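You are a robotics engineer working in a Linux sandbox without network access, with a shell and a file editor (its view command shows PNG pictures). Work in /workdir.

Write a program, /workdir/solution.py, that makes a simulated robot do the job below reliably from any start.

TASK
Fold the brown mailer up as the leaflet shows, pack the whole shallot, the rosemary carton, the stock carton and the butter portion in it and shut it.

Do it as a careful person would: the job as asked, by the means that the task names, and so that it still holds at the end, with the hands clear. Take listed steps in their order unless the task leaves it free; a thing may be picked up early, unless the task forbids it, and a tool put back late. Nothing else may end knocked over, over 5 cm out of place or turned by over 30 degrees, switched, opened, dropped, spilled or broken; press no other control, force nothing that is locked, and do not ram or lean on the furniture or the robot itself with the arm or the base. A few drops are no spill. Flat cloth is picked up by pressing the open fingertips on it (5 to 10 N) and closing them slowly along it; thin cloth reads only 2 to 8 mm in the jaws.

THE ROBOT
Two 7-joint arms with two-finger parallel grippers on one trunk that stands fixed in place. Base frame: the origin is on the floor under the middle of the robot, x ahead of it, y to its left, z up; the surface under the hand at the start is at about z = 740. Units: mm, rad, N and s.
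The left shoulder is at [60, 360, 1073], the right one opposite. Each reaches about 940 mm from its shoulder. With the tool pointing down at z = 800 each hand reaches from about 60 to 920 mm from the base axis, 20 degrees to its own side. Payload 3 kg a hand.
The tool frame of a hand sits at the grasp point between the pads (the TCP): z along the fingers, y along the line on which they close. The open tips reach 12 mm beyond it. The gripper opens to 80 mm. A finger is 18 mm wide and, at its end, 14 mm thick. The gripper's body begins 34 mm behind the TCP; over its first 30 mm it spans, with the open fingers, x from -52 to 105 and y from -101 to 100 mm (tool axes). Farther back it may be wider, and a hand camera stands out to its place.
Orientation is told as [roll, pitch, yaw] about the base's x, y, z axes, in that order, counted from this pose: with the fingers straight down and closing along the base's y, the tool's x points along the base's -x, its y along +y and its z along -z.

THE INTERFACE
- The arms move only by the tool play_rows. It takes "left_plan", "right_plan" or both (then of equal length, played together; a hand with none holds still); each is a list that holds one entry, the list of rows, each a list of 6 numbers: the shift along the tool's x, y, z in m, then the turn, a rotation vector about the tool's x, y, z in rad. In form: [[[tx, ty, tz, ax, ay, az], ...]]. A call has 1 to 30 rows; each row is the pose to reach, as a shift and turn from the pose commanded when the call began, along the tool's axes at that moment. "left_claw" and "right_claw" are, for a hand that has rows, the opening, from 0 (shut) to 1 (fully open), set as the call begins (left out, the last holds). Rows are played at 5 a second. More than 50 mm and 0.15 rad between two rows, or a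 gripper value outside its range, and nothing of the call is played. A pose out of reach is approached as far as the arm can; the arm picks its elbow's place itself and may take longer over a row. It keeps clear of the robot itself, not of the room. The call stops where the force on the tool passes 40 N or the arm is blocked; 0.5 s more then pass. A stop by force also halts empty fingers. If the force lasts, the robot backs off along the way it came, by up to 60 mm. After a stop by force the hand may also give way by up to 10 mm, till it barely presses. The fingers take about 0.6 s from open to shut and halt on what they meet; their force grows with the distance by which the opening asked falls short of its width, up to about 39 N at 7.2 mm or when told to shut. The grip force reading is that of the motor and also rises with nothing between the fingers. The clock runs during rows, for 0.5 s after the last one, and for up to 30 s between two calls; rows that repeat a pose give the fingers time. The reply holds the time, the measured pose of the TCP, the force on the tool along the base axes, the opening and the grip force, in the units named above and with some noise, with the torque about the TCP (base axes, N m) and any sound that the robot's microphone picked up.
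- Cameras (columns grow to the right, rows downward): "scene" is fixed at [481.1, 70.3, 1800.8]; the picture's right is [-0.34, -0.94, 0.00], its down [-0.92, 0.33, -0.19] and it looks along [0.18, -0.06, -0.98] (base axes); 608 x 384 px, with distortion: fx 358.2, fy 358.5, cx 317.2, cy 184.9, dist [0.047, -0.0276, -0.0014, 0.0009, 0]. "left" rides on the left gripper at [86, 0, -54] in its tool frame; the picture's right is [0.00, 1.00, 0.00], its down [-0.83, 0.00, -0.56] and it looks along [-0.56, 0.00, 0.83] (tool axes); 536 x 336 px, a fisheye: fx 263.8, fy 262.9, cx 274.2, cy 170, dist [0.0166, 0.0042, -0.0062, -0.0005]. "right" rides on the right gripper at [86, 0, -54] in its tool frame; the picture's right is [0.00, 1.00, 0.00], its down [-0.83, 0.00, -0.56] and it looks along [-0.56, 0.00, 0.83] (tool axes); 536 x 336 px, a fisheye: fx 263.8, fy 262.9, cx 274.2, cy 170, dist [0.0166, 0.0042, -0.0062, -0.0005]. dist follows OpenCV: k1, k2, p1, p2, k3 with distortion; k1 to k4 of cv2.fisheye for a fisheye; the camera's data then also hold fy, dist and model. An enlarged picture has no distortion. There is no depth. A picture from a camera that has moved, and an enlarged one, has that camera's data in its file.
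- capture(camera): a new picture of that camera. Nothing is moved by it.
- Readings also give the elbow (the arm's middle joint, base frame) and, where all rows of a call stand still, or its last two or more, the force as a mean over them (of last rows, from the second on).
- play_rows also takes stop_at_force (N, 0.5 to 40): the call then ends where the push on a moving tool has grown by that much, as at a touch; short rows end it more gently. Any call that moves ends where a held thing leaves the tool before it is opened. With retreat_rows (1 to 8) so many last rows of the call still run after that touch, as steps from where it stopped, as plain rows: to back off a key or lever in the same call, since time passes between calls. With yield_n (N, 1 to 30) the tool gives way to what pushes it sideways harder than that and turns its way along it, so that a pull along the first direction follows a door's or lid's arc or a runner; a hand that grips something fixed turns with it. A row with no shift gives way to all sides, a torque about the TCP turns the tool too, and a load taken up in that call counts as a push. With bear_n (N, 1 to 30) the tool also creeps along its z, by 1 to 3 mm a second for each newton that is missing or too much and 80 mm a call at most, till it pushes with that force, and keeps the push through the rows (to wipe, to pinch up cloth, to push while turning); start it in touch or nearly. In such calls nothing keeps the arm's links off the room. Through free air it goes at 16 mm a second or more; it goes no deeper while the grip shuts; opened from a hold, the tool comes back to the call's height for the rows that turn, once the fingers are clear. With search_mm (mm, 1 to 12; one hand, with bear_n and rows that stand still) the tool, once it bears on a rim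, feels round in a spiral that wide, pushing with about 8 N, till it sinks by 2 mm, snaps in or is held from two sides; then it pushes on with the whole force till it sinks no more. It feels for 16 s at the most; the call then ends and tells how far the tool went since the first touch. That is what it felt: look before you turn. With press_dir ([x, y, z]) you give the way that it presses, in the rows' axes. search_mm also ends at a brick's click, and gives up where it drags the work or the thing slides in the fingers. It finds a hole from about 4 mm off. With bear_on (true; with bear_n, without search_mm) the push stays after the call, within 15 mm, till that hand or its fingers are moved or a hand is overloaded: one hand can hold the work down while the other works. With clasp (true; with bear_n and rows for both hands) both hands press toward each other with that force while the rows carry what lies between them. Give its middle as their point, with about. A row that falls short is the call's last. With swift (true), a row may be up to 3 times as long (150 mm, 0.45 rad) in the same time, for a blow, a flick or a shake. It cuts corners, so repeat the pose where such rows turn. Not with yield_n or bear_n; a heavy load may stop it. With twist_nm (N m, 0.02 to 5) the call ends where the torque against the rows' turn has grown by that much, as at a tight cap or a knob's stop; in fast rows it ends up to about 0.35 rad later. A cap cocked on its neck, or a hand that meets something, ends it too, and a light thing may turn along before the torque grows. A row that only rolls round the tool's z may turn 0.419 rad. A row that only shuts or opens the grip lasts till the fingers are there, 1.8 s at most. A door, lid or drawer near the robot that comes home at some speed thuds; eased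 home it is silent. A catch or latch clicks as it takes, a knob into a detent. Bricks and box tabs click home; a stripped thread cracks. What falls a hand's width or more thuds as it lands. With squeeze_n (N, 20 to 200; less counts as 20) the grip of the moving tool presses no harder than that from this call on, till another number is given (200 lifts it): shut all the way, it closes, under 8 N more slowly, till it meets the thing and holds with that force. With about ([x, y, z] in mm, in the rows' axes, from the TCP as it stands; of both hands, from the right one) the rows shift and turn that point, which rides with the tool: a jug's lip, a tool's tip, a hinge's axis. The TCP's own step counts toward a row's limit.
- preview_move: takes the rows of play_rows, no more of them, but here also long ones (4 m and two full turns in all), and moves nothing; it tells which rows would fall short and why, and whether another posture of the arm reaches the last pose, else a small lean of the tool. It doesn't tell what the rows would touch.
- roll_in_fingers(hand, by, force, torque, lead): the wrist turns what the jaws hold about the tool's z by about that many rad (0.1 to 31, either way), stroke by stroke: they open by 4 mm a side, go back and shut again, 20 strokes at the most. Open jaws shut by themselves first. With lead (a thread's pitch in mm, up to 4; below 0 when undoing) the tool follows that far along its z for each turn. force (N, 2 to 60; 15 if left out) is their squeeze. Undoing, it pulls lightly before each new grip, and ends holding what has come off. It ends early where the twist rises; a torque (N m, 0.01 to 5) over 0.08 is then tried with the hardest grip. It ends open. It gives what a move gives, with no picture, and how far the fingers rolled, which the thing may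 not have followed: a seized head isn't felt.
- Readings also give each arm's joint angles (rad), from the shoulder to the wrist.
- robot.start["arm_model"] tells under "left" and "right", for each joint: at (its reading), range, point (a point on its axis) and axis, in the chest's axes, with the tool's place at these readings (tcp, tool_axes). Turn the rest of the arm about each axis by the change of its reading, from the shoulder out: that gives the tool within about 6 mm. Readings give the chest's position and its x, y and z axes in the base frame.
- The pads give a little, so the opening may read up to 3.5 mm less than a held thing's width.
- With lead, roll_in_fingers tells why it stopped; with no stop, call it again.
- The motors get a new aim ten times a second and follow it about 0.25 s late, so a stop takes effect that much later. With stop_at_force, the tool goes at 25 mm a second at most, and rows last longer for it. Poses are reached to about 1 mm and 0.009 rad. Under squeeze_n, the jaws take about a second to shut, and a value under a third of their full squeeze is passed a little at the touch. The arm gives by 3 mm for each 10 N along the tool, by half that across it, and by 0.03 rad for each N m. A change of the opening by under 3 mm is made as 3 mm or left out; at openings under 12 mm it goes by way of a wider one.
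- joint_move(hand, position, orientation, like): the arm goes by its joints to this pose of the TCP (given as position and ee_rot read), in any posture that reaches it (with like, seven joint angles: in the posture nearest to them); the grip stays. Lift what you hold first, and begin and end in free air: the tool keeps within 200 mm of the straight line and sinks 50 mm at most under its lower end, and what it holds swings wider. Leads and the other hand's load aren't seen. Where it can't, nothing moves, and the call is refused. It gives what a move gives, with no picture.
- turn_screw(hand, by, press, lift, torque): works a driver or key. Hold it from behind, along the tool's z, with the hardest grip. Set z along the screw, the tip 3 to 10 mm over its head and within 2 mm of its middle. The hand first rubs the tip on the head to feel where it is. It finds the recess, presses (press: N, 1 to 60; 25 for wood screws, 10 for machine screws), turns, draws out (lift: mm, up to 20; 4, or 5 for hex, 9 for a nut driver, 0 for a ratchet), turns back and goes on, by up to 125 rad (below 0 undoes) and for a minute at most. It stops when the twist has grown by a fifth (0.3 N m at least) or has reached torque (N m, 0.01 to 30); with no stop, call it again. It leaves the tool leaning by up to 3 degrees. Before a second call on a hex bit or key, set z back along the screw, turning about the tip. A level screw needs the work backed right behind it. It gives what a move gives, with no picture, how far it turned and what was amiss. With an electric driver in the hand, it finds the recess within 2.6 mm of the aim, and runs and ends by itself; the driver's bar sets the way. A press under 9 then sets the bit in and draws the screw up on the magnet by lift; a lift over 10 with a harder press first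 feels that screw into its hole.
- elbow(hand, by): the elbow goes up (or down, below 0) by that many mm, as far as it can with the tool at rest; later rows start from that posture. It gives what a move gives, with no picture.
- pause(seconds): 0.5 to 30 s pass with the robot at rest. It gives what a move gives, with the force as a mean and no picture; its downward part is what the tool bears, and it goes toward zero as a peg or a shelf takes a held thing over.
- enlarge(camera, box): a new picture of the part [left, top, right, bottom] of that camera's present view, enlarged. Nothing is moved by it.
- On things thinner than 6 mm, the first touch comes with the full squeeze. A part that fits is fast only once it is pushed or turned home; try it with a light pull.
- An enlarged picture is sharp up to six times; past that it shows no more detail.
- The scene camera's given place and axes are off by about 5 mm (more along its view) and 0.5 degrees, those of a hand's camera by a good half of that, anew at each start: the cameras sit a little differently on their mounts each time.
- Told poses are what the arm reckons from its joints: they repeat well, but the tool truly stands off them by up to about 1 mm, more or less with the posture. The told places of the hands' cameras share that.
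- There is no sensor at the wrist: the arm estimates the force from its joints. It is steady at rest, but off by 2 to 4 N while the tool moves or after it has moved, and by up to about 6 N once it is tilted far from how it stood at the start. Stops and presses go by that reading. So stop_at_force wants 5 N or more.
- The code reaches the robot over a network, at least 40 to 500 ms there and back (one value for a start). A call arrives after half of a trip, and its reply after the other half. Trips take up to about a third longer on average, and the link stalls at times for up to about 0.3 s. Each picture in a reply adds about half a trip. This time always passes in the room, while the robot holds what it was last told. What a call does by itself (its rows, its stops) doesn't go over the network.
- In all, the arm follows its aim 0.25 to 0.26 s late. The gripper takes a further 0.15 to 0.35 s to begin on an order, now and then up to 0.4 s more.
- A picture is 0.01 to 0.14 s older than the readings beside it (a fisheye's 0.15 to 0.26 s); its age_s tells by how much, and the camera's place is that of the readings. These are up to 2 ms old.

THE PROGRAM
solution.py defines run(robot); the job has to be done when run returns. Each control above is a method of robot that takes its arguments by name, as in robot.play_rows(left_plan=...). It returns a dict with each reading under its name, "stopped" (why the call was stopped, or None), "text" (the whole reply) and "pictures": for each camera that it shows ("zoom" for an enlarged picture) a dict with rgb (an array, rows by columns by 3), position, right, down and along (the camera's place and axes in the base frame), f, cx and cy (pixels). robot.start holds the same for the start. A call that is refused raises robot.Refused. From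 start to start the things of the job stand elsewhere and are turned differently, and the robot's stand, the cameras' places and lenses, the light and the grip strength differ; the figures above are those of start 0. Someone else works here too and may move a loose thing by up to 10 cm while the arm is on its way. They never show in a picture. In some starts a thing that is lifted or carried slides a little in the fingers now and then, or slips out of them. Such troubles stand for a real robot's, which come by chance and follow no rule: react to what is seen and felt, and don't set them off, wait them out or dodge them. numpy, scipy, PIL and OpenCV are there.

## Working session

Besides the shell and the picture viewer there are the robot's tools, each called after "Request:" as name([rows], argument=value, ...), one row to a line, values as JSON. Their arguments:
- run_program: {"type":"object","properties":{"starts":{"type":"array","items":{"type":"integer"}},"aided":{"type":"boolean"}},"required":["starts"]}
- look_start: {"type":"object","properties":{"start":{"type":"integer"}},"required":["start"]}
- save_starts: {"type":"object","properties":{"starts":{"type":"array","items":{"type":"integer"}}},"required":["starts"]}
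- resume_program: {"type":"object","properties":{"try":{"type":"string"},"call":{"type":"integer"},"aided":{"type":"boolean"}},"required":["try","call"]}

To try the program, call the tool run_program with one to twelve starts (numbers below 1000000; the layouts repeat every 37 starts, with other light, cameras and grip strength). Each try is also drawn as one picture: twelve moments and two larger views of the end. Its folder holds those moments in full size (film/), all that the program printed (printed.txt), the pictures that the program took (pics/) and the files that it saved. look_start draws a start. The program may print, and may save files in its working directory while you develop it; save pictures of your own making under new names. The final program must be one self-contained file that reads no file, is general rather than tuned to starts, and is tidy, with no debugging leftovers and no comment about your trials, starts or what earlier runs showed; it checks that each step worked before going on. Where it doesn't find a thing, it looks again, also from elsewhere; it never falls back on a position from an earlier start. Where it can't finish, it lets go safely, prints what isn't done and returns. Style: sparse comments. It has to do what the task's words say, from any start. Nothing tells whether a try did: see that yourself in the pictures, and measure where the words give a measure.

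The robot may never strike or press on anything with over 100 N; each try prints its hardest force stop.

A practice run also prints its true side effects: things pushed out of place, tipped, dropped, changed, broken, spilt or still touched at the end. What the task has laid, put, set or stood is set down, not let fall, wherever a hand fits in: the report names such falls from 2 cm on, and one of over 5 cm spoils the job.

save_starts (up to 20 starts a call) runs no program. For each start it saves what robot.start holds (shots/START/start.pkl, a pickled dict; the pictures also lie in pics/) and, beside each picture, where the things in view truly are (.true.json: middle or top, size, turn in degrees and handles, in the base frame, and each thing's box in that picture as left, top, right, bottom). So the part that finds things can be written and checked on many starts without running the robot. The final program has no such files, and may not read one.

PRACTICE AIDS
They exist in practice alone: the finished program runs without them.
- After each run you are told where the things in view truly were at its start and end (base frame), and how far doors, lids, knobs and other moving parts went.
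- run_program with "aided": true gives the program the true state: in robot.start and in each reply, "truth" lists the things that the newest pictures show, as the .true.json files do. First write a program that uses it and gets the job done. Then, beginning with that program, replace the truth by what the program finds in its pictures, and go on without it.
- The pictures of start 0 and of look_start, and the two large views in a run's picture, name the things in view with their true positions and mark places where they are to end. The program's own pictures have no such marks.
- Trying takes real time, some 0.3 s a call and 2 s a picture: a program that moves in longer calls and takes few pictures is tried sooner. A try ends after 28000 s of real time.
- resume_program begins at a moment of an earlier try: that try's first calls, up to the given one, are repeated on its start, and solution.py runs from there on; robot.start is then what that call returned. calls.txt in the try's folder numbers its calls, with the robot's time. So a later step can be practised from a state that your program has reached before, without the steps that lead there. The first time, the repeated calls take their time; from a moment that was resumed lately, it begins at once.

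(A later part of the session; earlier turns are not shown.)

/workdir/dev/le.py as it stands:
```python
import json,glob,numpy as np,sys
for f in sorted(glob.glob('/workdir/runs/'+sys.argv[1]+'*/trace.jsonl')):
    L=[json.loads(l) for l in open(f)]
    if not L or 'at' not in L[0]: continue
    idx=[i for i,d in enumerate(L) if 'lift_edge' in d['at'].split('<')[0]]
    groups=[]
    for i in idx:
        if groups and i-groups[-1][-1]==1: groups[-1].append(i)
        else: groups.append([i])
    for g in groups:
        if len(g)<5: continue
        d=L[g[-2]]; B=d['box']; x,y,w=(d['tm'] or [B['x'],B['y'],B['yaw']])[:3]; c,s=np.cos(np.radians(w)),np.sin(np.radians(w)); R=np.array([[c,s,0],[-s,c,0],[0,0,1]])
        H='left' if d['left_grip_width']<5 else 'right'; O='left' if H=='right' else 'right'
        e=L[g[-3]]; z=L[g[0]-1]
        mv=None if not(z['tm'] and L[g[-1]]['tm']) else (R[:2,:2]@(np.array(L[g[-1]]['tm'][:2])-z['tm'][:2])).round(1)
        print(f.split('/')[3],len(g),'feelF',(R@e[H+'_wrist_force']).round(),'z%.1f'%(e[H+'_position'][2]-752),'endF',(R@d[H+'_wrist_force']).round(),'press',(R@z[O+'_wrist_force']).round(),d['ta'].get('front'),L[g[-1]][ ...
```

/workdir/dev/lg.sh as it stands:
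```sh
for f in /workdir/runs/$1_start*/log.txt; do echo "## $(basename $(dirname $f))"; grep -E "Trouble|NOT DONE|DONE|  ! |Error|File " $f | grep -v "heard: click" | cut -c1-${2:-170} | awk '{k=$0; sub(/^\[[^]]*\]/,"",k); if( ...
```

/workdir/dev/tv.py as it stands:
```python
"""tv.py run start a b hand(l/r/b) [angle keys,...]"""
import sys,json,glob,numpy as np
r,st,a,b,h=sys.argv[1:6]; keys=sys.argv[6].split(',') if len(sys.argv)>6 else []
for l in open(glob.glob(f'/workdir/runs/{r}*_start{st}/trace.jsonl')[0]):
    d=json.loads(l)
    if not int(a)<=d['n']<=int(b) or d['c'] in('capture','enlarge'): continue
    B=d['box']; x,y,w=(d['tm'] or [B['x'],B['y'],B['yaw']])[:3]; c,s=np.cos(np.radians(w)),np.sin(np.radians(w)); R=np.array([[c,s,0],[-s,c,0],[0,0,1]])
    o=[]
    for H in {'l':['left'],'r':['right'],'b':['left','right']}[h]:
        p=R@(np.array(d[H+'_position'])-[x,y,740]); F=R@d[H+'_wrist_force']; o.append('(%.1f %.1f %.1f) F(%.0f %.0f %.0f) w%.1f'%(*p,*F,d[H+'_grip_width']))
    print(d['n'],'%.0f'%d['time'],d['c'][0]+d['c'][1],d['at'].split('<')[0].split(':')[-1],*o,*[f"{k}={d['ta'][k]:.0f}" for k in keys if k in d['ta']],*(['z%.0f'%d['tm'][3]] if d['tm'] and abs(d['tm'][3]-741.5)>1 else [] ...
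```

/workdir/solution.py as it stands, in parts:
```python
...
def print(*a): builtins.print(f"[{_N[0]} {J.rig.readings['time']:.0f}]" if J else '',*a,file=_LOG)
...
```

Request:
run_program(starts=[26,34,36,1,3,33], aided=true)

```text
start 26: the program ran to its end; ended at 1067 s after 513 calls; force stops 2, the hardest at 40 N; side effects: none; picture: runs/088_start26/film.png
truly, at the start (base frame, mm): brown mailer middle [446.0, -56.0, 741.0], turned -83.0 degrees; whole shallot middle [645.0, 196.0, 755.0], turned -150.0 degrees; brown mailer inside top [450.0, -56.0, 743.0], turned -83.0 degrees; rosemary carton middle [459.0, 318.0, 751.0], turned 149.0 degrees; stock carton middle [481.0, -471.0, 751.0], turned -78.0 degrees; butter portion middle [577.0, -324.0, 751.0], turned 28.0 degrees; brown mailer right inner wall middle [473.0, -264.0, 741.0], turned to 0.0 degrees (shut 90.0, open 0.0); brown mailer right wall top middle [468.0, -230.0, 741.0], turned to 0.0 degrees (shut 90.0, open 0.0); brown mailer right back ear middle [562.0, -179.0, 741.0], turned to 0.0 degrees (shut 90.0, open 0.0); brown mailer right outer wall middle [464.0, -195.0, 741.0], turned to 0.0 degrees (shut 90.0, open 0.0); brown mailer right lid wing middle [661.0, -151.0, 741.0], turned to 0.0 degrees (shut 90.0, open 0.0); brown mailer left back ear middle [528.0, 91.0, 741.0], turned to 0.0 degrees (shut 90.0, open 0.0); brown mailer right front ear middle [365.0, -204.0, 741.0], turned to -0.0 degrees (shut 90.0, open 0.0); brown mailer left lid wing middle [631.0, 89.0, 741.0], turned to 0.0 degrees (shut 90.0, open 0.0); brown mailer left inner wall middle [420.0, 151.0, 741.0], turned to 0.0 degrees (shut 90.0, open 0.0); brown mailer left wall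 top middle [424.0, 117.0, 741.0], turned to 0.0 degrees (shut 90.0, open 0.0)
truly, at the end (base frame, mm): brown mailer middle [484.0, 4.0, 741.0], turned -88.0 degrees; whole shallot middle [451.0, -1.0, 758.0], turned -135.0 degrees; brown mailer inside top [488.0, 4.0, 743.0], turned -88.0 degrees; butter portion middle [512.0, -7.0, 754.0], turned 1.0 degrees; decaf pod middle [432.0, 470.0, 762.0], turned 60.0 degrees; brown mailer left wall top middle [480.0, 109.0, 805.0], turned to 81.9 degrees (shut 90.0, open 0.0); brown mailer right wall top middle [487.0, -101.0, 805.0], turned to 87.2 degrees (shut 90.0, open 0.0); dark roast pod middle [350.0, 470.0, 762.0], turned -40.0 degrees; brown mailer left outer wall middle [480.0, 113.0, 773.0], turned to 89.6 degrees (shut 90.0, open 0.0); brown mailer left lid wing middle [479.0, 99.0, 780.0], turned to 94.5 degrees (shut 90.0, open 0.0); brown mailer left inner wall middle [480.0, 106.0, 774.0], turned to 97.4 degrees (shut 90.0, open 0.0); brown mailer left front ear middle [442.0, 108.0, 772.0], turned to 89.6 degrees (shut 90.0, open 0.0); brown mailer right outer wall middle [487.0, -104.0, 773.0], turned to 89.6 degrees (shut 90.0, open 0.0); brown mailer left back ear middle [518.0, 111.0, 771.0], turned to 89.6 degrees (shut 90.0, open 0.0); brown mailer right lid wing middle [485.0, -92.0, 780.0], turned to 92.6 degrees (shut 90.0, open 0.0); brown mailer right inner wall middle [487.0, -97.0, 774.0], turned to 92.1 degrees (shut 90.0, open 0.0)
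truly, parts that move: brown mailer right inner wall turns from 90 (shut) to 0 (open) degrees: 0 at the start, 0 to 111.3 on the way, 92.1 at the end; brown mailer right wall top turns from 90 (shut) to 0 (open) degrees: 0 at the start, -0.1 to 97.9 on the way, 87.2 at the end; brown mailer right back ear turns from 90 (shut) to 0 (open) degrees: 0 at the start, 0 to 139.2 on the way, 89.6 at the end; brown mailer right outer wall turns from 90 (shut) to 0 (open) degrees: 0 at the start, -1.1 to 91.8 on the way, 89.6 at the end; brown mailer right lid wing turns from 90 (shut) to 0 (open) degrees: 0 at the start, 0 to 156.4 on the way, 92.6 at the end; brown mailer left back ear turns from 90 (shut) to 0 (open) degrees: 0 at the start, 0 to 139.8 on the way, 89.6 at the end; brown mailer right front ear turns from 90 (shut) to 0 (open) degrees: -0 at the start, -0 to 141.8 on the way, 89.6 at the end; brown mailer left lid wing turns from 90 (shut) to 0 (open) degrees: 0 at the start, 0 to 159.5 on the way, 94.5 at the end

start 34: the program ran to its end; ended at 996 s after 514 calls; force stops 0; side effects: none; picture: runs/088_start34/film.png
truly, at the start (base frame, mm): brown mailer middle [493.0, -9.0, 741.0], turned -53.0 degrees; whole shallot middle [561.0, 311.0, 755.0], turned 2.0 degrees; brown mailer inside top [496.0, -7.0, 743.0], turned -53.0 degrees; rosemary carton middle [487.0, 348.0, 751.0], turned 96.0 degrees; stock carton middle [437.0, -307.0, 751.0], turned 81.0 degrees; butter portion middle [539.0, -284.0, 751.0], turned 76.0 degrees; brown mailer left back ear middle [489.0, 159.0, 741.0], turned to 0.0 degrees (shut 90.0, open 0.0); brown mailer left lid wing middle [580.0, 209.0, 741.0], turned to 0.0 degrees (shut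 90.0, open 0.0); brown mailer left inner wall middle [366.0, 157.0, 741.0], turned to 0.0 degrees (shut 90.0, open 0.0); brown mailer left wall top middle [387.0, 130.0, 741.0], turned to 0.0 degrees (shut 90.0, open 0.0); brown mailer left outer wall middle [408.0, 102.0, 741.0], turned to 0.0 degrees (shut 90.0, open 0.0); brown mailer right inner wall middle [620.0, -176.0, 741.0], turned to 0.0 degrees (shut 90.0, open 0.0); brown mailer right wall top middle [599.0, -149.0, 741.0], turned to 0.0 degrees (shut 90.0, open 0.0); brown mailer right front ear middle [496.0, -178.0, 741.0], turned to -0.0 degrees (shut 90.0, open 0.0); brown mailer right outer wall middle [578.0, -121.0, 741.0], turned to 0.0 degrees (shut 90.0, open 0.0); brown mailer back wall middle [573.0, 52.0, 741.0], turned to -0.0 degrees (shut 90.0, open 0.0)
truly, at the end (base frame, mm): brown mailer middle [485.0, 4.0, 741.0], turned -91.0 degrees; whole shallot middle [454.0, 4.0, 758.0], turned 33.0 degrees; brown mailer inside top [489.0, 4.0, 743.0], turned -91.0 degrees; stock carton middle [475.0, -54.0, 754.0], turned 0.0 degrees; butter portion middle [514.0, -9.0, 754.0], turned -1.0 degrees; brown mailer left wall top middle [487.0, 109.0, 805.0], turned to 81.3 degrees (shut 90.0, open 0.0); brown mailer right wall top middle [483.0, -101.0, 805.0], turned to 89.9 degrees (shut 90.0, open 0.0); rosemary seedling middle [505.0, -520.0, 791.0], turned -90.0 degrees; golden thyme seedling middle [410.0, -520.0, 791.0], turned -90.0 degrees; brown mailer left outer wall middle [487.0, 112.0, 773.0], turned to 89.6 degrees (shut 90.0, open 0.0); brown mailer left front ear middle [448.0, 110.0, 772.0], turned to 89.6 degrees (shut 90.0, open 0.0); brown mailer left lid wing middle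 [485.0, 99.0, 780.0], turned to 93.6 degrees (shut 90.0, open 0.0); brown mailer left inner wall middle [487.0, 105.0, 774.0], turned to 98.0 degrees (shut 90.0, open 0.0); brown mailer right outer wall middle [483.0, -105.0, 773.0], turned to 89.6 degrees (shut 90.0, open 0.0); brown mailer left back ear middle [524.0, 108.0, 771.0], turned to 89.6 degrees (shut 90.0, open 0.0); brown mailer right lid wing middle [482.0, -91.0, 780.0], turned to 94.1 degrees (shut 90.0, open 0.0)
truly, parts that move: brown mailer left back ear turns from 90 (shut) to 0 (open) degrees: 0 at the start, 0 to 139 on the way, 89.6 at the end; brown mailer left lid wing turns from 90 (shut) to 0 (open) degrees: 0 at the start, 0 to 158.3 on the way, 93.6 at the end; brown mailer left inner wall turns from 90 (shut) to 0 (open) degrees: 0 at the start, -0.1 to 113 on the way, 98 at the end; brown mailer left wall top turns from 90 (shut) to 0 (open) degrees: 0 at the start, -0.2 to 98.6 on the way, 81.3 at the end; brown mailer left outer wall turns from 90 (shut) to 0 (open) degrees: 0 at the start, 0 to 90.4 on the way, 89.6 at the end; brown mailer right inner wall turns from 90 (shut) to 0 (open) degrees: 0 at the start, 0 to 116 on the way, 89.4 at the end; brown mailer right wall top turns from 90 (shut) to 0 (open) degrees: 0 at the start, 0 to 98.4 on the way, 89.9 at the end; brown mailer right front ear turns from 90 (shut) to 0 (open) degrees: -0 at the start, -0 to 140.6 on the way, 89.6 at the end

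start 36: the program ran to its end; ended at 1019 s after 494 calls; force stops 0; side effects: none; picture: runs/088_start36/film.png
truly, at the start (base frame, mm): brown mailer middle [564.0, 90.0, 742.0], turned 145.0 degrees; whole shallot middle [269.0, 220.0, 755.0], turned 67.0 degrees; brown mailer inside top [562.0, 87.0, 743.0], turned 145.0 degrees; rosemary carton middle [426.0, 342.0, 751.0], turned -29.0 degrees; stock carton middle [534.0, -399.0, 751.0], turned 3.0 degrees; butter portion middle [384.0, -331.0, 751.0], turned -71.0 degrees; brown mailer right front ear middle [509.0, 250.0, 742.0], turned to -0.0 degrees (shut 90.0, open 0.0); brown mailer front wall middle [622.0, 173.0, 742.0], turned to -0.0 degrees (shut 90.0, open 0.0); brown mailer right outer wall middle [450.0, 170.0, 742.0], turned to 0.0 degrees (shut 90.0, open 0.0); brown mailer right wall top middle [421.0, 190.0, 742.0], turned to -0.0 degrees (shut 90.0, open 0.0); brown mailer left lid wing middle [548.0, -144.0, 742.0], turned to 0.0 degrees (shut 90.0, open 0.0); brown mailer right inner wall middle [393.0, 210.0, 742.0], turned to -0.0 degrees (shut 90.0, open 0.0); decaf pod middle [382.0, 520.0, 762.0], turned 60.0 degrees; brown mailer left back ear middle [619.0, -69.0, 742.0], turned to -0.0 degrees (shut 90.0, open 0.0); brown mailer tuck flap middle [396.0, -152.0, 742.0], turned to 0.0 degrees (shut 90.0, open 0.0); brown mailer left front ear middle [733.0, 94.0, 742.0], turned to -0.0 degrees (shut 90.0, open 0.0)
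truly, at the end (base frame, mm): brown mailer middle [482.0, 3.0, 741.0], turned -88.0 degrees; brown mailer inside top [486.0, 3.0, 743.0], turned -88.0 degrees; rosemary carton middle [487.0, 54.0, 754.0], turned 1.0 degrees; stock carton middle [478.0, -55.0, 754.0], turned 4.0 degrees; butter portion middle [511.0, -7.0, 754.0], turned 1.0 degrees; brown mailer left wall top middle [478.0, 108.0, 805.0], turned to 80.8 degrees (shut 90.0, open 0.0); brown mailer right wall top middle [485.0, -102.0, 805.0], turned to 86.5 degrees (shut 90.0, open 0.0); brown mailer left outer wall middle [478.0, 112.0, 773.0], turned to 89.6 degrees (shut 90.0, open 0.0); brown mailer left inner wall middle [479.0, 105.0, 775.0], turned to 98.5 degrees (shut 90.0, open 0.0); brown mailer left lid wing middle [478.0, 99.0, 780.0], turned to 93.8 degrees (shut 90.0, open 0.0); brown mailer right outer wall middle [485.0, -105.0, 773.0], turned to 89.6 degrees (shut 90.0, open 0.0); brown mailer left front ear middle [440.0, 107.0, 772.0], turned to 89.6 degrees (shut 90.0, open 0.0); brown mailer left back ear middle [516.0, 110.0, 771.0], turned to 89.6 degrees (shut 90.0, open 0.0); brown mailer right front ear middle [447.0, -103.0, 772.0], turned to 89.6 degrees (shut 90.0, open 0.0); brown mailer right lid wing middle [484.0, -92.0, 780.0], turned to 93.3 degrees (shut 90.0, open 0.0); brown mailer right inner wall middle [485.0, -98.0, 774.0], turned to 92.8 degrees (shut 90.0, open 0.0)
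truly, parts that move: brown mailer right front ear turns from 90 (shut) to 0 (open) degrees: -0 at the start, -0 to 141.8 on the way, 89.6 at the end; brown mailer front wall turns from 90 (shut) to 0 (open) degrees: -0 at the start, -0 to 126.6 on the way, 89.2 at the end; brown mailer right outer wall turns from 90 (shut) to 0 (open) degrees: 0 at the start, -1.1 to 93.5 on the way, 89.6 at the end; brown mailer right wall top turns from 90 (shut) to 0 (open) degrees: -0 at the start, -0 to 97.9 on the way, 86.5 at the end; brown mailer left lid wing turns from 90 (shut) to 0 (open) degrees: 0 at the start, 0 to 158.5 on the way, 93.8 at the end; brown mailer right inner wall turns from 90 (shut) to 0 (open) degrees: -0 at the start, -0 to 111.9 on the way, 92.8 at the end; brown mailer left back ear turns from 90 (shut) to 0 (open) degrees: -0 at the start, -0 to 139 on the way, 89.6 at the end; brown mailer tuck flap turns from 90 (shut) to 0 (open) degrees: 0 at the start, -0.1 to 110.6 on the way, 89.8 at the end

start 1: the program ran to its end; ended at 1142 s after 581 calls; force stops 0; side effects: none; picture: runs/088_start1/film.png
truly, at the start (base frame, mm): brown mailer middle [496.0, 154.0, 742.0], turned -120.0 degrees; whole shallot middle [331.0, 360.0, 755.0], turned -51.0 degrees; brown mailer inside top [499.0, 152.0, 743.0], turned -120.0 degrees; rosemary carton middle [703.0, 419.0, 751.0], turned -87.0 degrees; stock carton middle [458.0, -288.0, 751.0], turned 17.0 degrees; butter portion middle [640.0, -271.0, 751.0], turned 4.0 degrees; brown mailer left inner wall middle [601.0, 335.0, 742.0], turned to -0.0 degrees (shut 90.0, open 0.0); brown mailer left wall top middle [583.0, 305.0, 742.0], turned to -0.0 degrees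 (shut 90.0, open 0.0); brown mailer left front ear middle [478.0, 321.0, 742.0], turned to -0.0 degrees (shut 90.0, open 0.0); brown mailer left outer wall middle [566.0, 275.0, 742.0], turned to 0.0 degrees (shut 90.0, open 0.0); brown mailer left back ear middle [650.0, 222.0, 742.0], turned to -0.0 degrees (shut 90.0, open 0.0); brown mailer front wall middle [409.0, 204.0, 742.0], turned to -0.0 degrees (shut 90.0, open 0.0); brown mailer right lid wing middle [609.0, -51.0, 742.0], turned to 0.0 degrees (shut 90.0, open 0.0); brown mailer tuck flap middle [751.0, 6.0, 742.0], turned to 0.0 degrees (shut 90.0, open 0.0); brown mailer back wall middle [583.0, 103.0, 742.0], turned to 0.0 degrees (shut 90.0, open 0.0); decaf pod middle [432.0, 620.0, 762.0], turned 60.0 degrees
truly, at the end (base frame, mm): brown mailer middle [483.0, -4.0, 741.0], turned -89.0 degrees; whole shallot middle [453.0, -7.0, 758.0], turned 38.0 degrees; brown mailer inside top [487.0, -4.0, 743.0], turned -89.0 degrees; rosemary carton middle [488.0, 47.0, 754.0], turned -1.0 degrees; stock carton middle [478.0, -61.0, 754.0], turned 1.0 degrees; butter portion middle [511.0, -17.0, 754.0], turned 0.0 degrees; rosemary seedling middle [455.0, -470.0, 791.0], turned -90.0 degrees; purple basil seedling middle [550.0, -470.0, 791.0], turned -90.0 degrees; golden thyme seedling middle [360.0, -470.0, 791.0], turned -90.0 degrees; brown mailer right wall top middle [486.0, -109.0, 805.0], turned to 80.5 degrees (shut 90.0, open 0.0); brown mailer left wall top middle [481.0, 101.0, 805.0], turned to 86.8 degrees (shut 90.0, open 0.0); brown mailer right outer wall middle [486.0, -113.0, 773.0], turned to 89.6 degrees (shut 90.0, open 0.0); brown mailer right front ear middle [447.0, -110.0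, 772.0], turned to 89.6 degrees (shut 90.0, open 0.0); brown mailer right lid wing middle [484.0, -100.0, 780.0], turned to 92.6 degrees (shut 90.0, open 0.0); brown mailer right inner wall middle [485.0, -106.0, 775.0], turned to 98.7 degrees (shut 90.0, open 0.0); brown mailer left outer wall middle [481.0, 104.0, 773.0], turned to 89.6 degrees (shut 90.0, open 0.0)
truly, parts that move: brown mailer left inner wall turns from 90 (shut) to 0 (open) degrees: -0 at the start, -0 to 112 on the way, 92.5 at the end; brown mailer left wall top turns from 90 (shut) to 0 (open) degrees: -0 at the start, -0.1 to 98.4 on the way, 86.8 at the end; brown mailer left front ear turns from 90 (shut) to 0 (open) degrees: -0 at the start, -0 to 142.3 on the way, 89.6 at the end; brown mailer left outer wall turns from 90 (shut) to 0 (open) degrees: 0 at the start, -1 to 92.2 on the way, 89.6 at the end; brown mailer left back ear turns from 90 (shut) to 0 (open) degrees: -0 at the start, -0 to 140.6 on the way, 89.6 at the end; brown mailer front wall turns from 90 (shut) to 0 (open) degrees: -0 at the start, -0 to 127 on the way, 89.1 at the end; brown mailer right lid wing turns from 90 (shut) to 0 (open) degrees: 0 at the start, -3.4 to 158 on the way, 92.6 at the end; brown mailer tuck flap turns from 90 (shut) to 0 (open) degrees: 0 at the start, -0.1 to 111.5 on the way, 90.1 at the end

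start 3: the program ran to its end; ended at 442 s after 202 calls; force stops 4, the hardest at 40 N; side effects: none; picture: runs/088_start3/film.png
truly, at the start (base frame, mm): brown mailer middle [413.0, -94.0, 741.0], turned -76.0 degrees; whole shallot middle [450.0, 390.0, 755.0], turned 126.0 degrees; brown mailer inside top [417.0, -93.0, 743.0], turned -76.0 degrees; rosemary carton middle [673.0, 286.0, 751.0], turned -140.0 degrees; stock carton middle [358.0, -385.0, 751.0], turned -173.0 degrees; butter portion middle [736.0, -320.0, 751.0], turned -29.0 degrees; brown mailer right inner wall middle [465.0, -296.0, 741.0], turned to 0.0 degrees (shut 90.0, open 0.0); brown mailer right back ear middle [543.0, -201.0, 741.0], turned to 0.0 degrees (shut 90.0, open 0.0); brown mailer right wall top middle [456.0, -263.0, 741.0], turned to 0.0 degrees (shut 90.0, open 0.0); brown mailer right lid wing middle [638.0, -161.0, 741.0], turned to 0.0 degrees (shut 90.0, open 0.0); brown mailer right outer wall middle [448.0, -229.0, 741.0], turned to 0.0 degrees (shut 90.0, open 0.0); brown mailer left lid wing middle [579.0, 73.0, 741.0], turned to 0.0 degrees (shut 90.0, open 0.0); brown mailer left back ear middle [476.0, 63.0, 741.0], turned to 0.0 degrees (shut 90.0, open 0.0); brown mailer right front ear middle [351.0, -250.0, 741.0], turned to -0.0 degrees (shut 90.0, open 0.0); purple basil seedling middle [550.0, -620.0, 791.0], turned -90.0 degrees; brown mailer back wall middle [511.0, -69.0, 741.0], turned to -0.0 degrees (shut 90.0, open 0.0)
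truly, at the end (base frame, mm): brown mailer middle [422.0, -89.0, 742.0], turned -76.0 degrees; whole shallot middle [450.0, 390.0, 755.0], turned 126.0 degrees; brown mailer inside top [426.0, -88.0, 743.0], turned -76.0 degrees; rosemary carton middle [608.0, 376.0, 751.0], turned -180.0 degrees; stock carton middle [393.0, -388.0, 751.0], turned -180.0 degrees; butter portion middle [692.0, -377.0, 751.0], turned 0.0 degrees; brown mailer right inner wall middle [474.0, -292.0, 742.0], turned to -0.0 degrees (shut 90.0, open 0.0); brown mailer right front ear middle [372.0, -243.0, 766.0], turned to -0.0 degrees (shut 90.0, open 0.0); brown mailer right wall top middle [466.0, -259.0, 742.0], turned to -0.0 degrees (shut 90.0, open 0.0); brown mailer right outer wall middle [457.0, -225.0, 742.0], turned to 0.0 degrees (shut 90.0, open 0.0); brown mailer right back ear middle [552.0, -197.0, 742.0], turned to 0.0 degrees (shut 90.0, open 0.0); dark roast pod middle [350.0, 470.0, 762.0], turned -40.0 degrees; brown mailer front wall middle [337.0, -111.0, 767.0], turned to 53.2 degrees (shut 90.0, open 0.0); brown mailer left inner wall middle [371.0, 113.0, 742.0], turned to -0.0 degrees (shut 90.0, open 0.0); decaf pod middle [350.0, 550.0, 762.0], turned -90.0 degrees; brown mailer right lid wing middle [647.0, -156.0, 742.0], turned to 0.0 degrees (shut 90.0, open 0.0)
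truly, parts that move: brown mailer right inner wall turns from 90 (shut) to 0 (open) degrees: 0 at the start, 0 to 0 on the way, -0 at the end; brown mailer right back ear turns from 90 (shut) to 0 (open) degrees: 0 at the start, 0 to 0 on the way, 0 at the end; brown mailer right wall top turns from 90 (shut) to 0 (open) degrees: 0 at the start, 0 to 0 on the way, -0 at the end; brown mailer right lid wing turns from 90 (shut) to 0 (open) degrees: 0 at the start, 0 to 0 on the way, 0 at the end; brown mailer right outer wall turns from 90 (shut) to 0 (open) degrees: 0 at the start, 0 to 0 on the way, 0 at the end; brown mailer left lid wing turns from 90 (shut) to 0 (open) degrees: 0 at the start, 0 to 0 on the way, 0 at the end; brown mailer left back ear turns from 90 (shut) to 0 (open) degrees: 0 at the start, 0 to 0 on the way, 0 at the end; brown mailer right front ear turns from 90 (shut) to 0 (open) degrees: -0 at the start, -0 to -0 on the way, -0 at the end

start 33: the program ran to its end; ended at 1095 s after 545 calls; force stops 1, the hardest at 40 N; side effects: none; picture: runs/088_start33/film.png
truly, at the start (base frame, mm): brown mailer middle [634.0, -23.0, 742.0], turned 88.0 degrees; whole shallot middle [433.0, 361.0, 755.0], turned -176.0 degrees; brown mailer inside top [630.0, -23.0, 743.0], turned 88.0 degrees; rosemary carton middle [393.0, 223.0, 751.0], turned 42.0 degrees; stock carton middle [471.0, -445.0, 751.0], turned -40.0 degrees; butter portion middle [449.0, -286.0, 751.0], turned 168.0 degrees; brown mailer left back ear middle [530.0, -156.0, 742.0], turned to -0.0 degrees (shut 90.0, open 0.0); brown mailer left inner wall middle [627.0, -232.0, 742.0], turned to -0.0 degrees (shut 90.0, open 0.0); brown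 mailer left wall top middle [628.0, -198.0, 742.0], turned to -0.0 degrees (shut 90.0, open 0.0); brown mailer left lid wing middle [429.0, -138.0, 742.0], turned to 0.0 degrees (shut 90.0, open 0.0); brown mailer left outer wall middle [629.0, -163.0, 742.0], turned to 0.0 degrees (shut 90.0, open 0.0); brown mailer right wall top middle [639.0, 152.0, 742.0], turned to -0.0 degrees (shut 90.0, open 0.0); brown mailer right inner wall middle [640.0, 186.0, 742.0], turned to -0.0 degrees (shut 90.0, open 0.0); brown mailer right outer wall middle [638.0, 117.0, 742.0], turned to 0.0 degrees (shut 90.0, open 0.0); brown mailer back wall middle [533.0, -20.0, 742.0], turned to 0.0 degrees (shut 90.0, open 0.0); brown mailer right front ear middle [737.0, 110.0, 742.0], turned to -0.0 degrees (shut 90.0, open 0.0)
truly, at the end (base frame, mm): brown mailer middle [495.0, -9.0, 741.0], turned -94.0 degrees; whole shallot middle [461.0, -13.0, 758.0], turned -152.0 degrees; brown mailer inside top [499.0, -9.0, 743.0], turned -94.0 degrees; rosemary carton middle [506.0, 38.0, 754.0], turned -5.0 degrees; decaf pod middle [432.0, 470.0, 762.0], turned 60.0 degrees; brown mailer right wall top middle [488.0, -114.0, 805.0], turned to 80.1 degrees (shut 90.0, open 0.0); brown mailer left wall top middle [503.0, 96.0, 805.0], turned to 86.7 degrees (shut 90.0, open 0.0); dark roast pod middle [350.0, 470.0, 762.0], turned -40.0 degrees; brown mailer right outer wall middle [487.0, -117.0, 773.0], turned to 89.6 degrees (shut 90.0, open 0.0); brown mailer right lid wing middle [487.0, -104.0, 781.0], turned to 93.4 degrees (shut 90.0, open 0.0); brown mailer right inner wall middle [488.0, -110.0, 775.0], turned to 99.2 degrees (shut 90.0, open 0.0); brown mailer right front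 ear middle [450.0, -111.0, 772.0], turned to 89.6 degrees (shut 90.0, open 0.0); brown mailer right back ear middle [525.0, -116.0, 771.0], turned to 89.6 degrees (shut 90.0, open 0.0); brown mailer left front ear middle [465.0, 99.0, 772.0], turned to 89.6 degrees (shut 90.0, open 0.0); brown mailer left outer wall middle [504.0, 99.0, 773.0], turned to 89.6 degrees (shut 90.0, open 0.0); brown mailer left lid wing middle [501.0, 86.0, 781.0], turned to 93.9 degrees (shut 90.0, open 0.0)
truly, parts that move: brown mailer left back ear turns from 90 (shut) to 0 (open) degrees: -0 at the start, -0 to 142.3 on the way, 89.6 at the end; brown mailer left inner wall turns from 90 (shut) to 0 (open) degrees: -0 at the start, -0 to 111.7 on the way, 92.6 at the end; brown mailer left wall top turns from 90 (shut) to 0 (open) degrees: -0 at the start, -0.1 to 98.5 on the way, 86.7 at the end; brown mailer left lid wing turns from 90 (shut) to 0 (open) degrees: 0 at the start, 0 to 158.7 on the way, 93.9 at the end; brown mailer left outer wall turns from 90 (shut) to 0 (open) degrees: 0 at the start, -1 to 92.1 on the way, 89.6 at the end; brown mailer right wall top turns from 90 (shut) to 0 (open) degrees: -0 at the start, -0.2 to 98.5 on the way, 80.1 at the end; brown mailer right inner wall turns from 90 (shut) to 0 (open) degrees: -0 at the start, -0.1 to 114.7 on the way, 99.2 at the end; brown mailer right outer wall turns from 90 (shut) to 0 (open) degrees: 0 at the start, 0 to 90.4 on the way, 89.6 at the end
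```

```bash
cd /workdir; bash dev/lg.sh 088 170 14 | grep -v "^\[.*DONE (" ; cut -c1-190 runs/088_start3/log.txt | sed -n '/== 2/,$p' | head -20
```

```text
## 088_start1
[38 95] Trouble: missed the shallot
[487 975] Trouble: missed a wing
## 088_start26
[61 124]   ! lift_edge:1532<raise_front:1517 stops so far: 1, the hardest at 40 N / stopped in row 4 (right hand): the force on the tool passed its limit at 40 N (the rea
[270 618]   ! move:1782<lock_side:1790<fold_side:1725 stops so far: 2, the hardest at 40 N / stopped in row 3 (left hand): the force on the tool passed its limit at 40 N 
## 088_start3
[62 126]   ! lift_edge:1536<raise_front:1517 stops so far: 1, the hardest at 40 N / stopped in row 3 (right hand): the force on the tool passed its limit at 40 N (the rea
[72 157] Trouble: the crease front stands at 0 degrees
[102 215]   ! lift_edge:1536<raise_front:1517 stops so far: 2, the hardest at 40 N / stopped in row 3 (right hand): the force on the tool passed its limit at 40 N (the re
[112 245] Trouble: the crease front stands at 1 degrees
[134 291] Trouble: joint_move was refused: it found no way there; nothing moved
[142 303]   ! lift_edge:1536<raise_front:1517 stops so far: 3, the hardest at 40 N / stopped in row 4 (right hand): the force on the tool passed its limit at 40 N (the re
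[182 392]   ! lift_edge:1533<raise_front:1517 stops so far: 4, the hardest at 40 N / stopped in row 6 (right hand): the force on the tool passed its limit at 40 N (the re
[189 421]   ! raise_front:1521 left hand out of reach, approached as far as the arm can: row 11 (row 11: the arm would meet the other arm; short by 4.0 mm and 0.017 rad) 
[189 421] Trouble: a pose is out of reach
[191 423]   ! back_off:1232<withdraw:1223 left hand out of reach, approached as far as the arm can: row 2 (row 2: the arm would meet the other arm; short by 5.0 mm and 0.
[201 442] NOT DONE raise the front wall
[201 442] NOT DONE raise the front wall
## 088_start33
[429 885]   ! put_in:1450<pack:1419 stops so far: 1, the hardest at 40 N / stopped in row 6 (left hand): the force on the tool passed its limit at 40 N (the readings are 
[429 885] Trouble: stopped in row 6 (left hand): the force on the tool passed its limit at 40 N (the readings are from after the stop); the commanded pose is now the meas
## 088_start34
## 088_start36
```

```bash
cd /workdir && python3 dev/tv.py 088 3 52 70 b front | cut -c1-160; python3 dev/tv.py 088 26 53 66 b front | cut -c1-160; python3 dev/le.py 08[78]
```

```text
52 112 jo 1514 (-354.0 -32.0 230.8) F(0 1 -0) w79.7 (-37.4 12.2 17.7) F(6 -9 26) w79.7 front=0  
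53 113 jo 1514 (-194.4 -95.1 191.2) F(-0 1 -0) w79.7 (-37.1 12.1 17.7) F(4 -8 25) w79.7 front=0  
54 115 jo 1514 (-37.4 -158.8 122.0) F(-1 -0 -0) w79.7 (-37.0 12.2 17.7) F(5 -8 25) w79.7 front=0  
55 117 pl 1514 (-36.9 -159.3 122.4) F(-1 -0 0) w0.0 (-36.9 12.2 17.7) F(5 -8 25) w79.7 front=0  
58 120 pl 1529 (-37.6 -152.1 19.7) F(-0 1 1) w0.0 (-37.0 12.3 17.7) F(5 -8 25) w79.7 front=0  
59 122 pl 1530 (-38.3 -152.4 14.2) F(0 -1 1) w0.0 (-37.0 12.3 17.7) F(5 -8 25) w79.7 front=0  
60 123 pl 1532 (-38.2 -149.8 12.9) F(-0 -1 1) w0.0 (-37.0 12.3 17.7) F(5 -8 25) w79.7 front=0  
61 125 pl 1533 (-38.4 -144.9 13.4) F(0 -7 1) w0.0 (-37.0 11.7 17.4) F(4 -6 24) w79.9 front=0  
62 126 pl 1536 (-38.8 -145.4 15.0) F(-0 -1 -1) w0.0 (-37.4 11.6 17.8) F(0 -2 2) w79.9 front=1  STOP
63 128 pl 1536 (-38.5 -141.9 19.4) F(-0 -1 -1) w0.0 (-37.5 11.4 17.4) F(4 -3 23) w79.9 front=1  
64 133 pl 1536 (-38.5 -129.0 53.2) F(0 -0 0) w0.0 (-37.5 11.4 17.4) F(3 -3 22) w79.9 front=1  
65 134 pl 1537 (-38.5 -165.4 57.0) F(-1 1 -0) w0.0 (-37.5 11.4 17.4) F(4 -3 22) w79.9 front=1  
66 136 pl 1518 (-38.6 -155.6 16.2) F(0 1 -0) w0.0 (-37.5 11.4 17.4) F(3 -3 22) w79.9 front=1  
67 141 pl 1519 (-38.5 -84.2 56.2) F(-0 -2 1) w0.0 (-37.5 11.4 17.4) F(3 -3 22) w79.9 front=1  
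68 152 pa 1520 (-38.3 -84.5 56.2) F(0 -2 1) w0.0 (-37.3 11.3 17.4) F(3 -3 22) w79.9 front=1  
69 155 pl 1521 (-38.2 -145.9 119.5) F(-0 -0 -0) w0.0 (-37.2 11.3 17.4) F(3 -3 22) w79.9 front=1  
70 157 pl 1523 (-38.2 -145.3 119.4) F(-0 -1 0) w0.0 (-38.8 54.9 144.6) F(1 -2 2) w79.9 front=1  
53 112 jo 1514 (-38.2 11.5 17.7) F(-7 -3 24) w79.5 (234.8 -165.6 230.6) F(-0 0 1) w79.5 front=0  
54 114 jo 1514 (-38.2 11.5 17.7) F(-6 -2 22) w79.5 (98.5 -162.7 191.3) F(-2 -1 -0) w79.5 front=0  
55 116 jo 1514 (-38.2 11.6 17.7) F(-6 -3 24) w79.5 (-37.7 -159.3 121.4) F(-2 -2 -0) w79.5 front=0  
56 117 pl 1514 (-38.2 11.6 17.7) F(-6 -2 23) w79.5 (-37.6 -159.6 122.2) F(-1 -3 -1) w0.0 front=0  
59 120 pl 1529 (-38.1 11.5 17.7) F(-6 -2 23) w79.5 (-39.5 -153.2 19.9) F(0 -0 -1) w0.0 front=0  
60 122 pl 1530 (-38.1 11.5 17.7) F(-6 -2 23) w79.8 (-39.0 -153.4 15.1) F(1 -1 -1) w0.0 front=0  
61 124 pl 1532 (-38.1 11.6 18.0) F(-1 2 4) w79.8 (-39.1 -153.7 12.9) F(-0 -1 -2) w10.1 front=0  STOP
62 126 pl 1532 (-38.1 11.5 17.7) F(-8 -4 25) w79.8 (-39.4 -149.6 12.5) F(1 -0 3) w0.0 front=0  
63 128 pl 1533 (-37.9 11.9 17.7) F(-7 -3 24) w79.8 (-39.6 -145.2 12.4) F(0 -8 3) w0.0 front=0  
64 133 pl 1536 (-38.1 11.3 17.6) F(-1 4 20) w80.1 (-39.2 -131.8 51.4) F(2 -10 2) w0.0 front=38  
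65 134 pl 1537 (-38.1 11.3 17.6) F(-1 3 21) w80.1 (-39.3 -165.2 56.5) F(-1 -2 0) w0.0 front=14  
66 136 pl 1518 (-38.1 11.3 17.6) F(-1 3 21) w80.1 (-39.4 -155.9 16.0) F(-1 -0 1) w0.0 front=14  
087_start19 6 feelF [ 1. -2. -2.] z0.2 endF [ 1. -9. -1.] press [ 3.  2. 12.] 37.8 13.6 [-0.5  1.6]
087_start21 6 feelF [-2. -7.  2.] z0.8 endF [-0. -9.  0.] press [-6.  0. 22.] 38.6 14.2 [0.6 0.8]
087_start22 6 feelF [ 3. -8.  1.] z0.7 endF [-1. -9. -1.] press [ 5.  4. 16.] 38.2 13.9 [-1.1  2.1]
087_start24 6 feelF [ -2. -10.   2.] z0.6 endF [-1. -8.  1.] press [ 6. -1. 18.] 39.3 14.6 [-0.6  3. ]
088_start1 6 feelF [-0. -7.  1.] z0.8 endF [-0. -8. -0.] press [ 5. -2. 16.] 37.9 13.7 [-0.4  3.2]
088_start26 7 feelF [ 0. -8.  3.] z0.4 endF [  2. -10.   2.] press [-6. -2. 23.] 38.2 14.0 [0.9 3. ]
088_start3 8 feelF [-0. -1. -1.] z7.4 endF [ 0. -0.  0.] press [ 5. -8. 25.] 1.0 1.0 [0.3 2.4]
088_start3 8 feelF [ 0. -0. -0.] z7.5 endF [ 0. -1.  0.] press [ 5. -6. 26.] 0.9 0.9 [0.2 2.7]
088_start3 8 feelF [ 0. -1. -0.] z8.9 endF [-0. -1.  1.] press [ 5. -8. 25.] 0.9 0.9 [-0.4  2.5]
088_start3 7 feelF [-1. -4.  1.] z0.7 endF [-1. -6. -0.] press [ 5. -7. 27.] 37.8 13.7 [-0.2  2.1]
088_start33 6 feelF [ 1. -6. -1.] z0.7 endF [ 0. -8.  0.] press [ 4.  1. 22.] 40.1 15.1 [-1.   1.1]
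088_start34 6 feelF [ 0. -8.  2.] z0.8 endF [  1. -10.   1.] press [-6.  2. 22.] 38.2 13.9 [0.4 2. ]
088_start36 6 feelF [ 1. -7.  2.] z0.8 endF [-0. -8.  0.] press [-0.  2. 13.] 38.6 14.3 [-0.1  1.9]
```

```bash
cd /workdir && python3 - <<'E'
import json
for l in open('runs/088_start3/trace.jsonl'):
    d=json.loads(l)
    if 'out of reach' in d['note']: print(d['n'],d['note'])
E
sed -n 1450p solution.py; cut -c1-230 runs/088_start33/log.txt | sed -n '/== 11/,/== 13/p' | cut -c1-200; python3 dev/tv.py 088 33 424 432 l | cut -c1-160;  cut -c1-230 runs/088_start1/log.txt | sed -n '/== 14/,$p' | sed 's/front=90 back=89//; s/Lfe=[^ ]* Lbe=[^ ]*//; s/Lo=.*Rw/Rw/' | cut -c1-140; python3 dev/tv.py 088 1 483 488 b Lw,Rw | cut -c1-160
```

```text
189 left hand out of reach, approached as far as the arm can: row 11 (row 11: the arm would meet the other arm; short by 4.0 mm and 0.017 rad) / stops so far: 4, the hardest at 40 N
191 left hand out of reach, approached as far as the arm can: row 2 (row 2: the arm would meet the other arm; short by 5.0 mm and 0.0 rad) / stops so far: 4, the hardest at 40 N
        if not self.work({hand: over(21)}, speed=4, stop_at_force=7) and slide:
[395 828] == 11 pack the stock
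[397 833]   item stock (471 -445 140) w34 sc1.23 err(0.0 0.4 0)
[403 844]   inhand stock 14.0 12.7
[406 846]   obs confirm:1305<put_in:1446 sh1.00 n347 sp0.4 (494 -6 -95) err(-0.1 0.0 0.1) front=90/90 back=89/89 Lfe=90 Lbe=90 Lo=90 Lt=81 Li=99 Rfe=90/90 Rbe=90/90 Ro=90/90 Rt=81/80 Ri=99/99
[414 858]   inside rosemary 1.05 [[-70, -24], [-54, 66]][-48, 8, 14] stock 1.17 [[36, 72], [-54, 36]][55, -8, 14] butter 1.06 [[-48, 31], [-37, 65]][11, 30, 14]
[415 862]    ok cpu2 real1425 (494 -6 -95) err(-0.0 0.4 0.1) front=90 back=89 Lfe=90 Lbe=90 Lo=90 Lt=81/80 Li=99 Rfe=90 Rbe=90/90 Ro=90/90 Rt=81/80 Ri=99/99
[415 862] == 12 pack the shallot
[417 866]   item shallot (438 361 4) w34 sc1.32 err(4.8 0.1 0)
[423 877]   inhand shallot -0.1 -5.0
[426 879]   obs confirm:1305<put_in:1446 sh1.00 n307 sp0.4 (496 -5 -95) err(-0.9 1.7 -0.4) front=90/90 back=89/89 Lfe=90/90 Lbe=90 Lo=90 Lt=81/80 Li=99/99 Rfe=90/90 Rbe=90 Ro=90/90 Rt=81/80 Ri=99/99
[429 885]   ! put_in:1450<pack:1419 stops so far: 1, the hardest at 40 N / stopped in row 6 (left hand): the force on the tool passed its limit at 40 N (the readings are from after the s
[429 885] Trouble: stopped in row 6 (left hand): the force on the tool passed its limit at 40 N (the readings are from after the stop); the commanded pose is now the measured one
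[445 912]   obs 1988 sh1.00 n463 sp0.5 (495 -7 -95) err(0.7 0.9 -0.2) front=90 back=89 Lfe=90 Lbe=90 Lo=90 Lt=81/80 Li=99 Rfe=90 Rbe=90/90 Ro=90/90 Rt=81/80 Ri=99/99
[448 917]   inside rosemary 1.05 [[-70, -24], [-52, 66]][-48, 8, 14] stock 1.17 [[36, 72], [-52, 38]][55, -8, 14] butter 1.01 [[-6, 30], [-8, 66]][12, 30, 14]
[451 924]   item shallot (437 361 4) w34 sc1.30 err(4.3 0.2 -0)
[457 934]   inhand shallot -0.0 -4.4
[460 937]   obs confirm:1305<put_in:1446 sh1.00 n311 sp0.4 (496 -5 -95) err(-0.9 1.5 -0.3) front=90/90 back=89/89 Lfe=90/90 Lbe=90 Lo=90 Lt=81/80 Li=99/99 Rfe=90/90 Rbe=90 Ro=90/90 Rt=81/80 Ri=99/99
[469 952]   inside shallot 0.63 [[-8, 24], [-50, -10]][7, -33, 18] rosemary 1.07 [[-70, -22], [-52, 66]][-48, 7, 14] stock 1.18 [[36, 74], [-52, 38]][55, -8, 14] butter 1.00 [[-4, 32], [-6, 66]][12, 3
[470 956]    ok cpu3 real1585 (496 -5 -95) err(-0.8 0.9 -0.3) front=90 back=89 Lfe=90 Lbe=90 Lo=90 Lt=81/80 Li=99 Rfe=90 Rbe=90/90 Ro=90/90 Rt=81/80 Ri=99/99
[470 956] == 13 crease the tuck flap
424 879 pl 1445 (6.2 -31.6 116.7) F(-1 -2 -3) w32.9  
427 882 pl 1447 (5.2 -29.3 84.1) F(-1 -2 -1) w32.9  
428 883 pl 1449 (4.9 -29.3 57.5) F(-1 -2 -2) w32.9  
429 885 pl 1450 (4.6 -30.0 37.3) F(-1 -2 -2) w32.9  STOP
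430 886 pa 1221 (4.7 -29.9 37.4) F(-1 -2 -2) w32.9  
431 890 pl 1368 (-360.8 -88.4 120.5) F(-0 -2 -2) w32.9  
432 895 pl 1374 (-360.9 -88.0 22.4) F(-1 -2 -0) w32.9  STOP
[479 961] == 14 fold in the lid wings
[484 969]   obs confirm:1305<crease_wings:1854 sh0.95 n522 sp0.5 (499 -3 -92) err(2.9 0.6 0.1)  flap=55  Lw=19/0 Rw=25/0 Ro=90/90 Rt=81/80 R
[487 975] Trouble: missed a wing
[503 1000]   obs 1988 sh1.00 n511 sp0.6 (518 -11 -106) err(0.4 0.3 -0.3)  flap=55/51  Lw=-1/-3 Rw=10/7 Ro=90/90 Rt=81/80 Ri=99
[510 1010]   obs confirm:1305<pinch:1562 sh1.00 n412 sp0.5 (519 -12 -106) err(1.5 0.9 0.2) front=90/90 back=89 flap=53/54  Lw=-4/-3 Rw=8 Ro=
[521 1026]   obs centre:1658<crease_wings:1851 sh1.00 n384 sp0.5 (485 -0 -90) err(1.5 -0.1 -0.4) front=90/90 back=89 flap=54/54  Lw=-1/-3 Rw
[529 1039]   obs confirm:1305<crease_wings:1854 sh0.98 n515 sp0.5 (488 -0 -91) err(2.3 1.5 0.0)  flap=46  Lw=0/-3 Rw=6/7 Ro=90/90 Rt=81/80 R
[549 1083]   obs crease_wings:1868 sh0.99 n291 sp0.5 (482 -6 -89) err(1.3 -0.9 -0.0)  flap=46  Lw=94/94 Rw=95/93 Ro=90/90 Rt=81/80 Ri=99/99
[549 1083]    ok cpu3 real1886 (482 -6 -89) err(1.3 -0.9 -0.0)  flap=46  Lw=94/94 Rw=95/93 Ro=90/90 Rt=81/80 Ri=99/99
[549 1083] == 15 shut the lid
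[557 1094]   obs confirm:1305<shut:1898 sh1.00 n411 sp0.5 (483 -5 -89) err(0.5 -0.5 -0.3)  lid=1/-1 flap=44/46  Lw=93/94 Rw=97/93 Ro=90 Rt=8
[572 1128]   obs check:1310<shut:1916 sh1.00 n577 sp0.4 (483 -6 -89) err(1.2 0.1 -0.5) front=90/89 back=89/91 lid=107/90 flap=89/90  Lw=93/9
[572 1128]    ok cpu1 real1996 (483 -6 -89) err(1.2 0.1 -0.5) front=90/89 back=89/91 lid=107/90 flap=89/90  Lw=93/94 Rw=96 Ro=90 Rt=81 Ri=99
[581 1142] DONE (483 -6 -89) err(1.2 -0.2 -0.6)  lid=107 flap=89  Lw=93 Rw=96/93 Ro=90/90 Rt=81/80 Ri=99/99
485 972 pl 1874 (-204.0 34.8 150.4) F(-2 -2 0) w31.5 (204.5 22.7 150.3) F(-1 1 1) w32.1 Lw=0 Rw=0  
486 973 pl 1875 (-155.8 44.0 149.9) F(-2 -2 -1) w31.5 (121.2 61.2 149.9) F(-1 1 3) w32.1 Lw=-3 Rw=-3  
487 975 pl 1876 (-156.5 38.5 150.0) F(-2 -2 -1) w0.0 (121.2 60.4 150.0) F(-2 -0 3) w2.5 Lw=-3 Rw=19  
488 976 pa 1221 (-156.5 38.5 150.0) F(-2 -2 -1) w0.0 (121.2 60.4 150.0) F(-1 -0 4) w2.5 Lw=-3 Rw=19  
```

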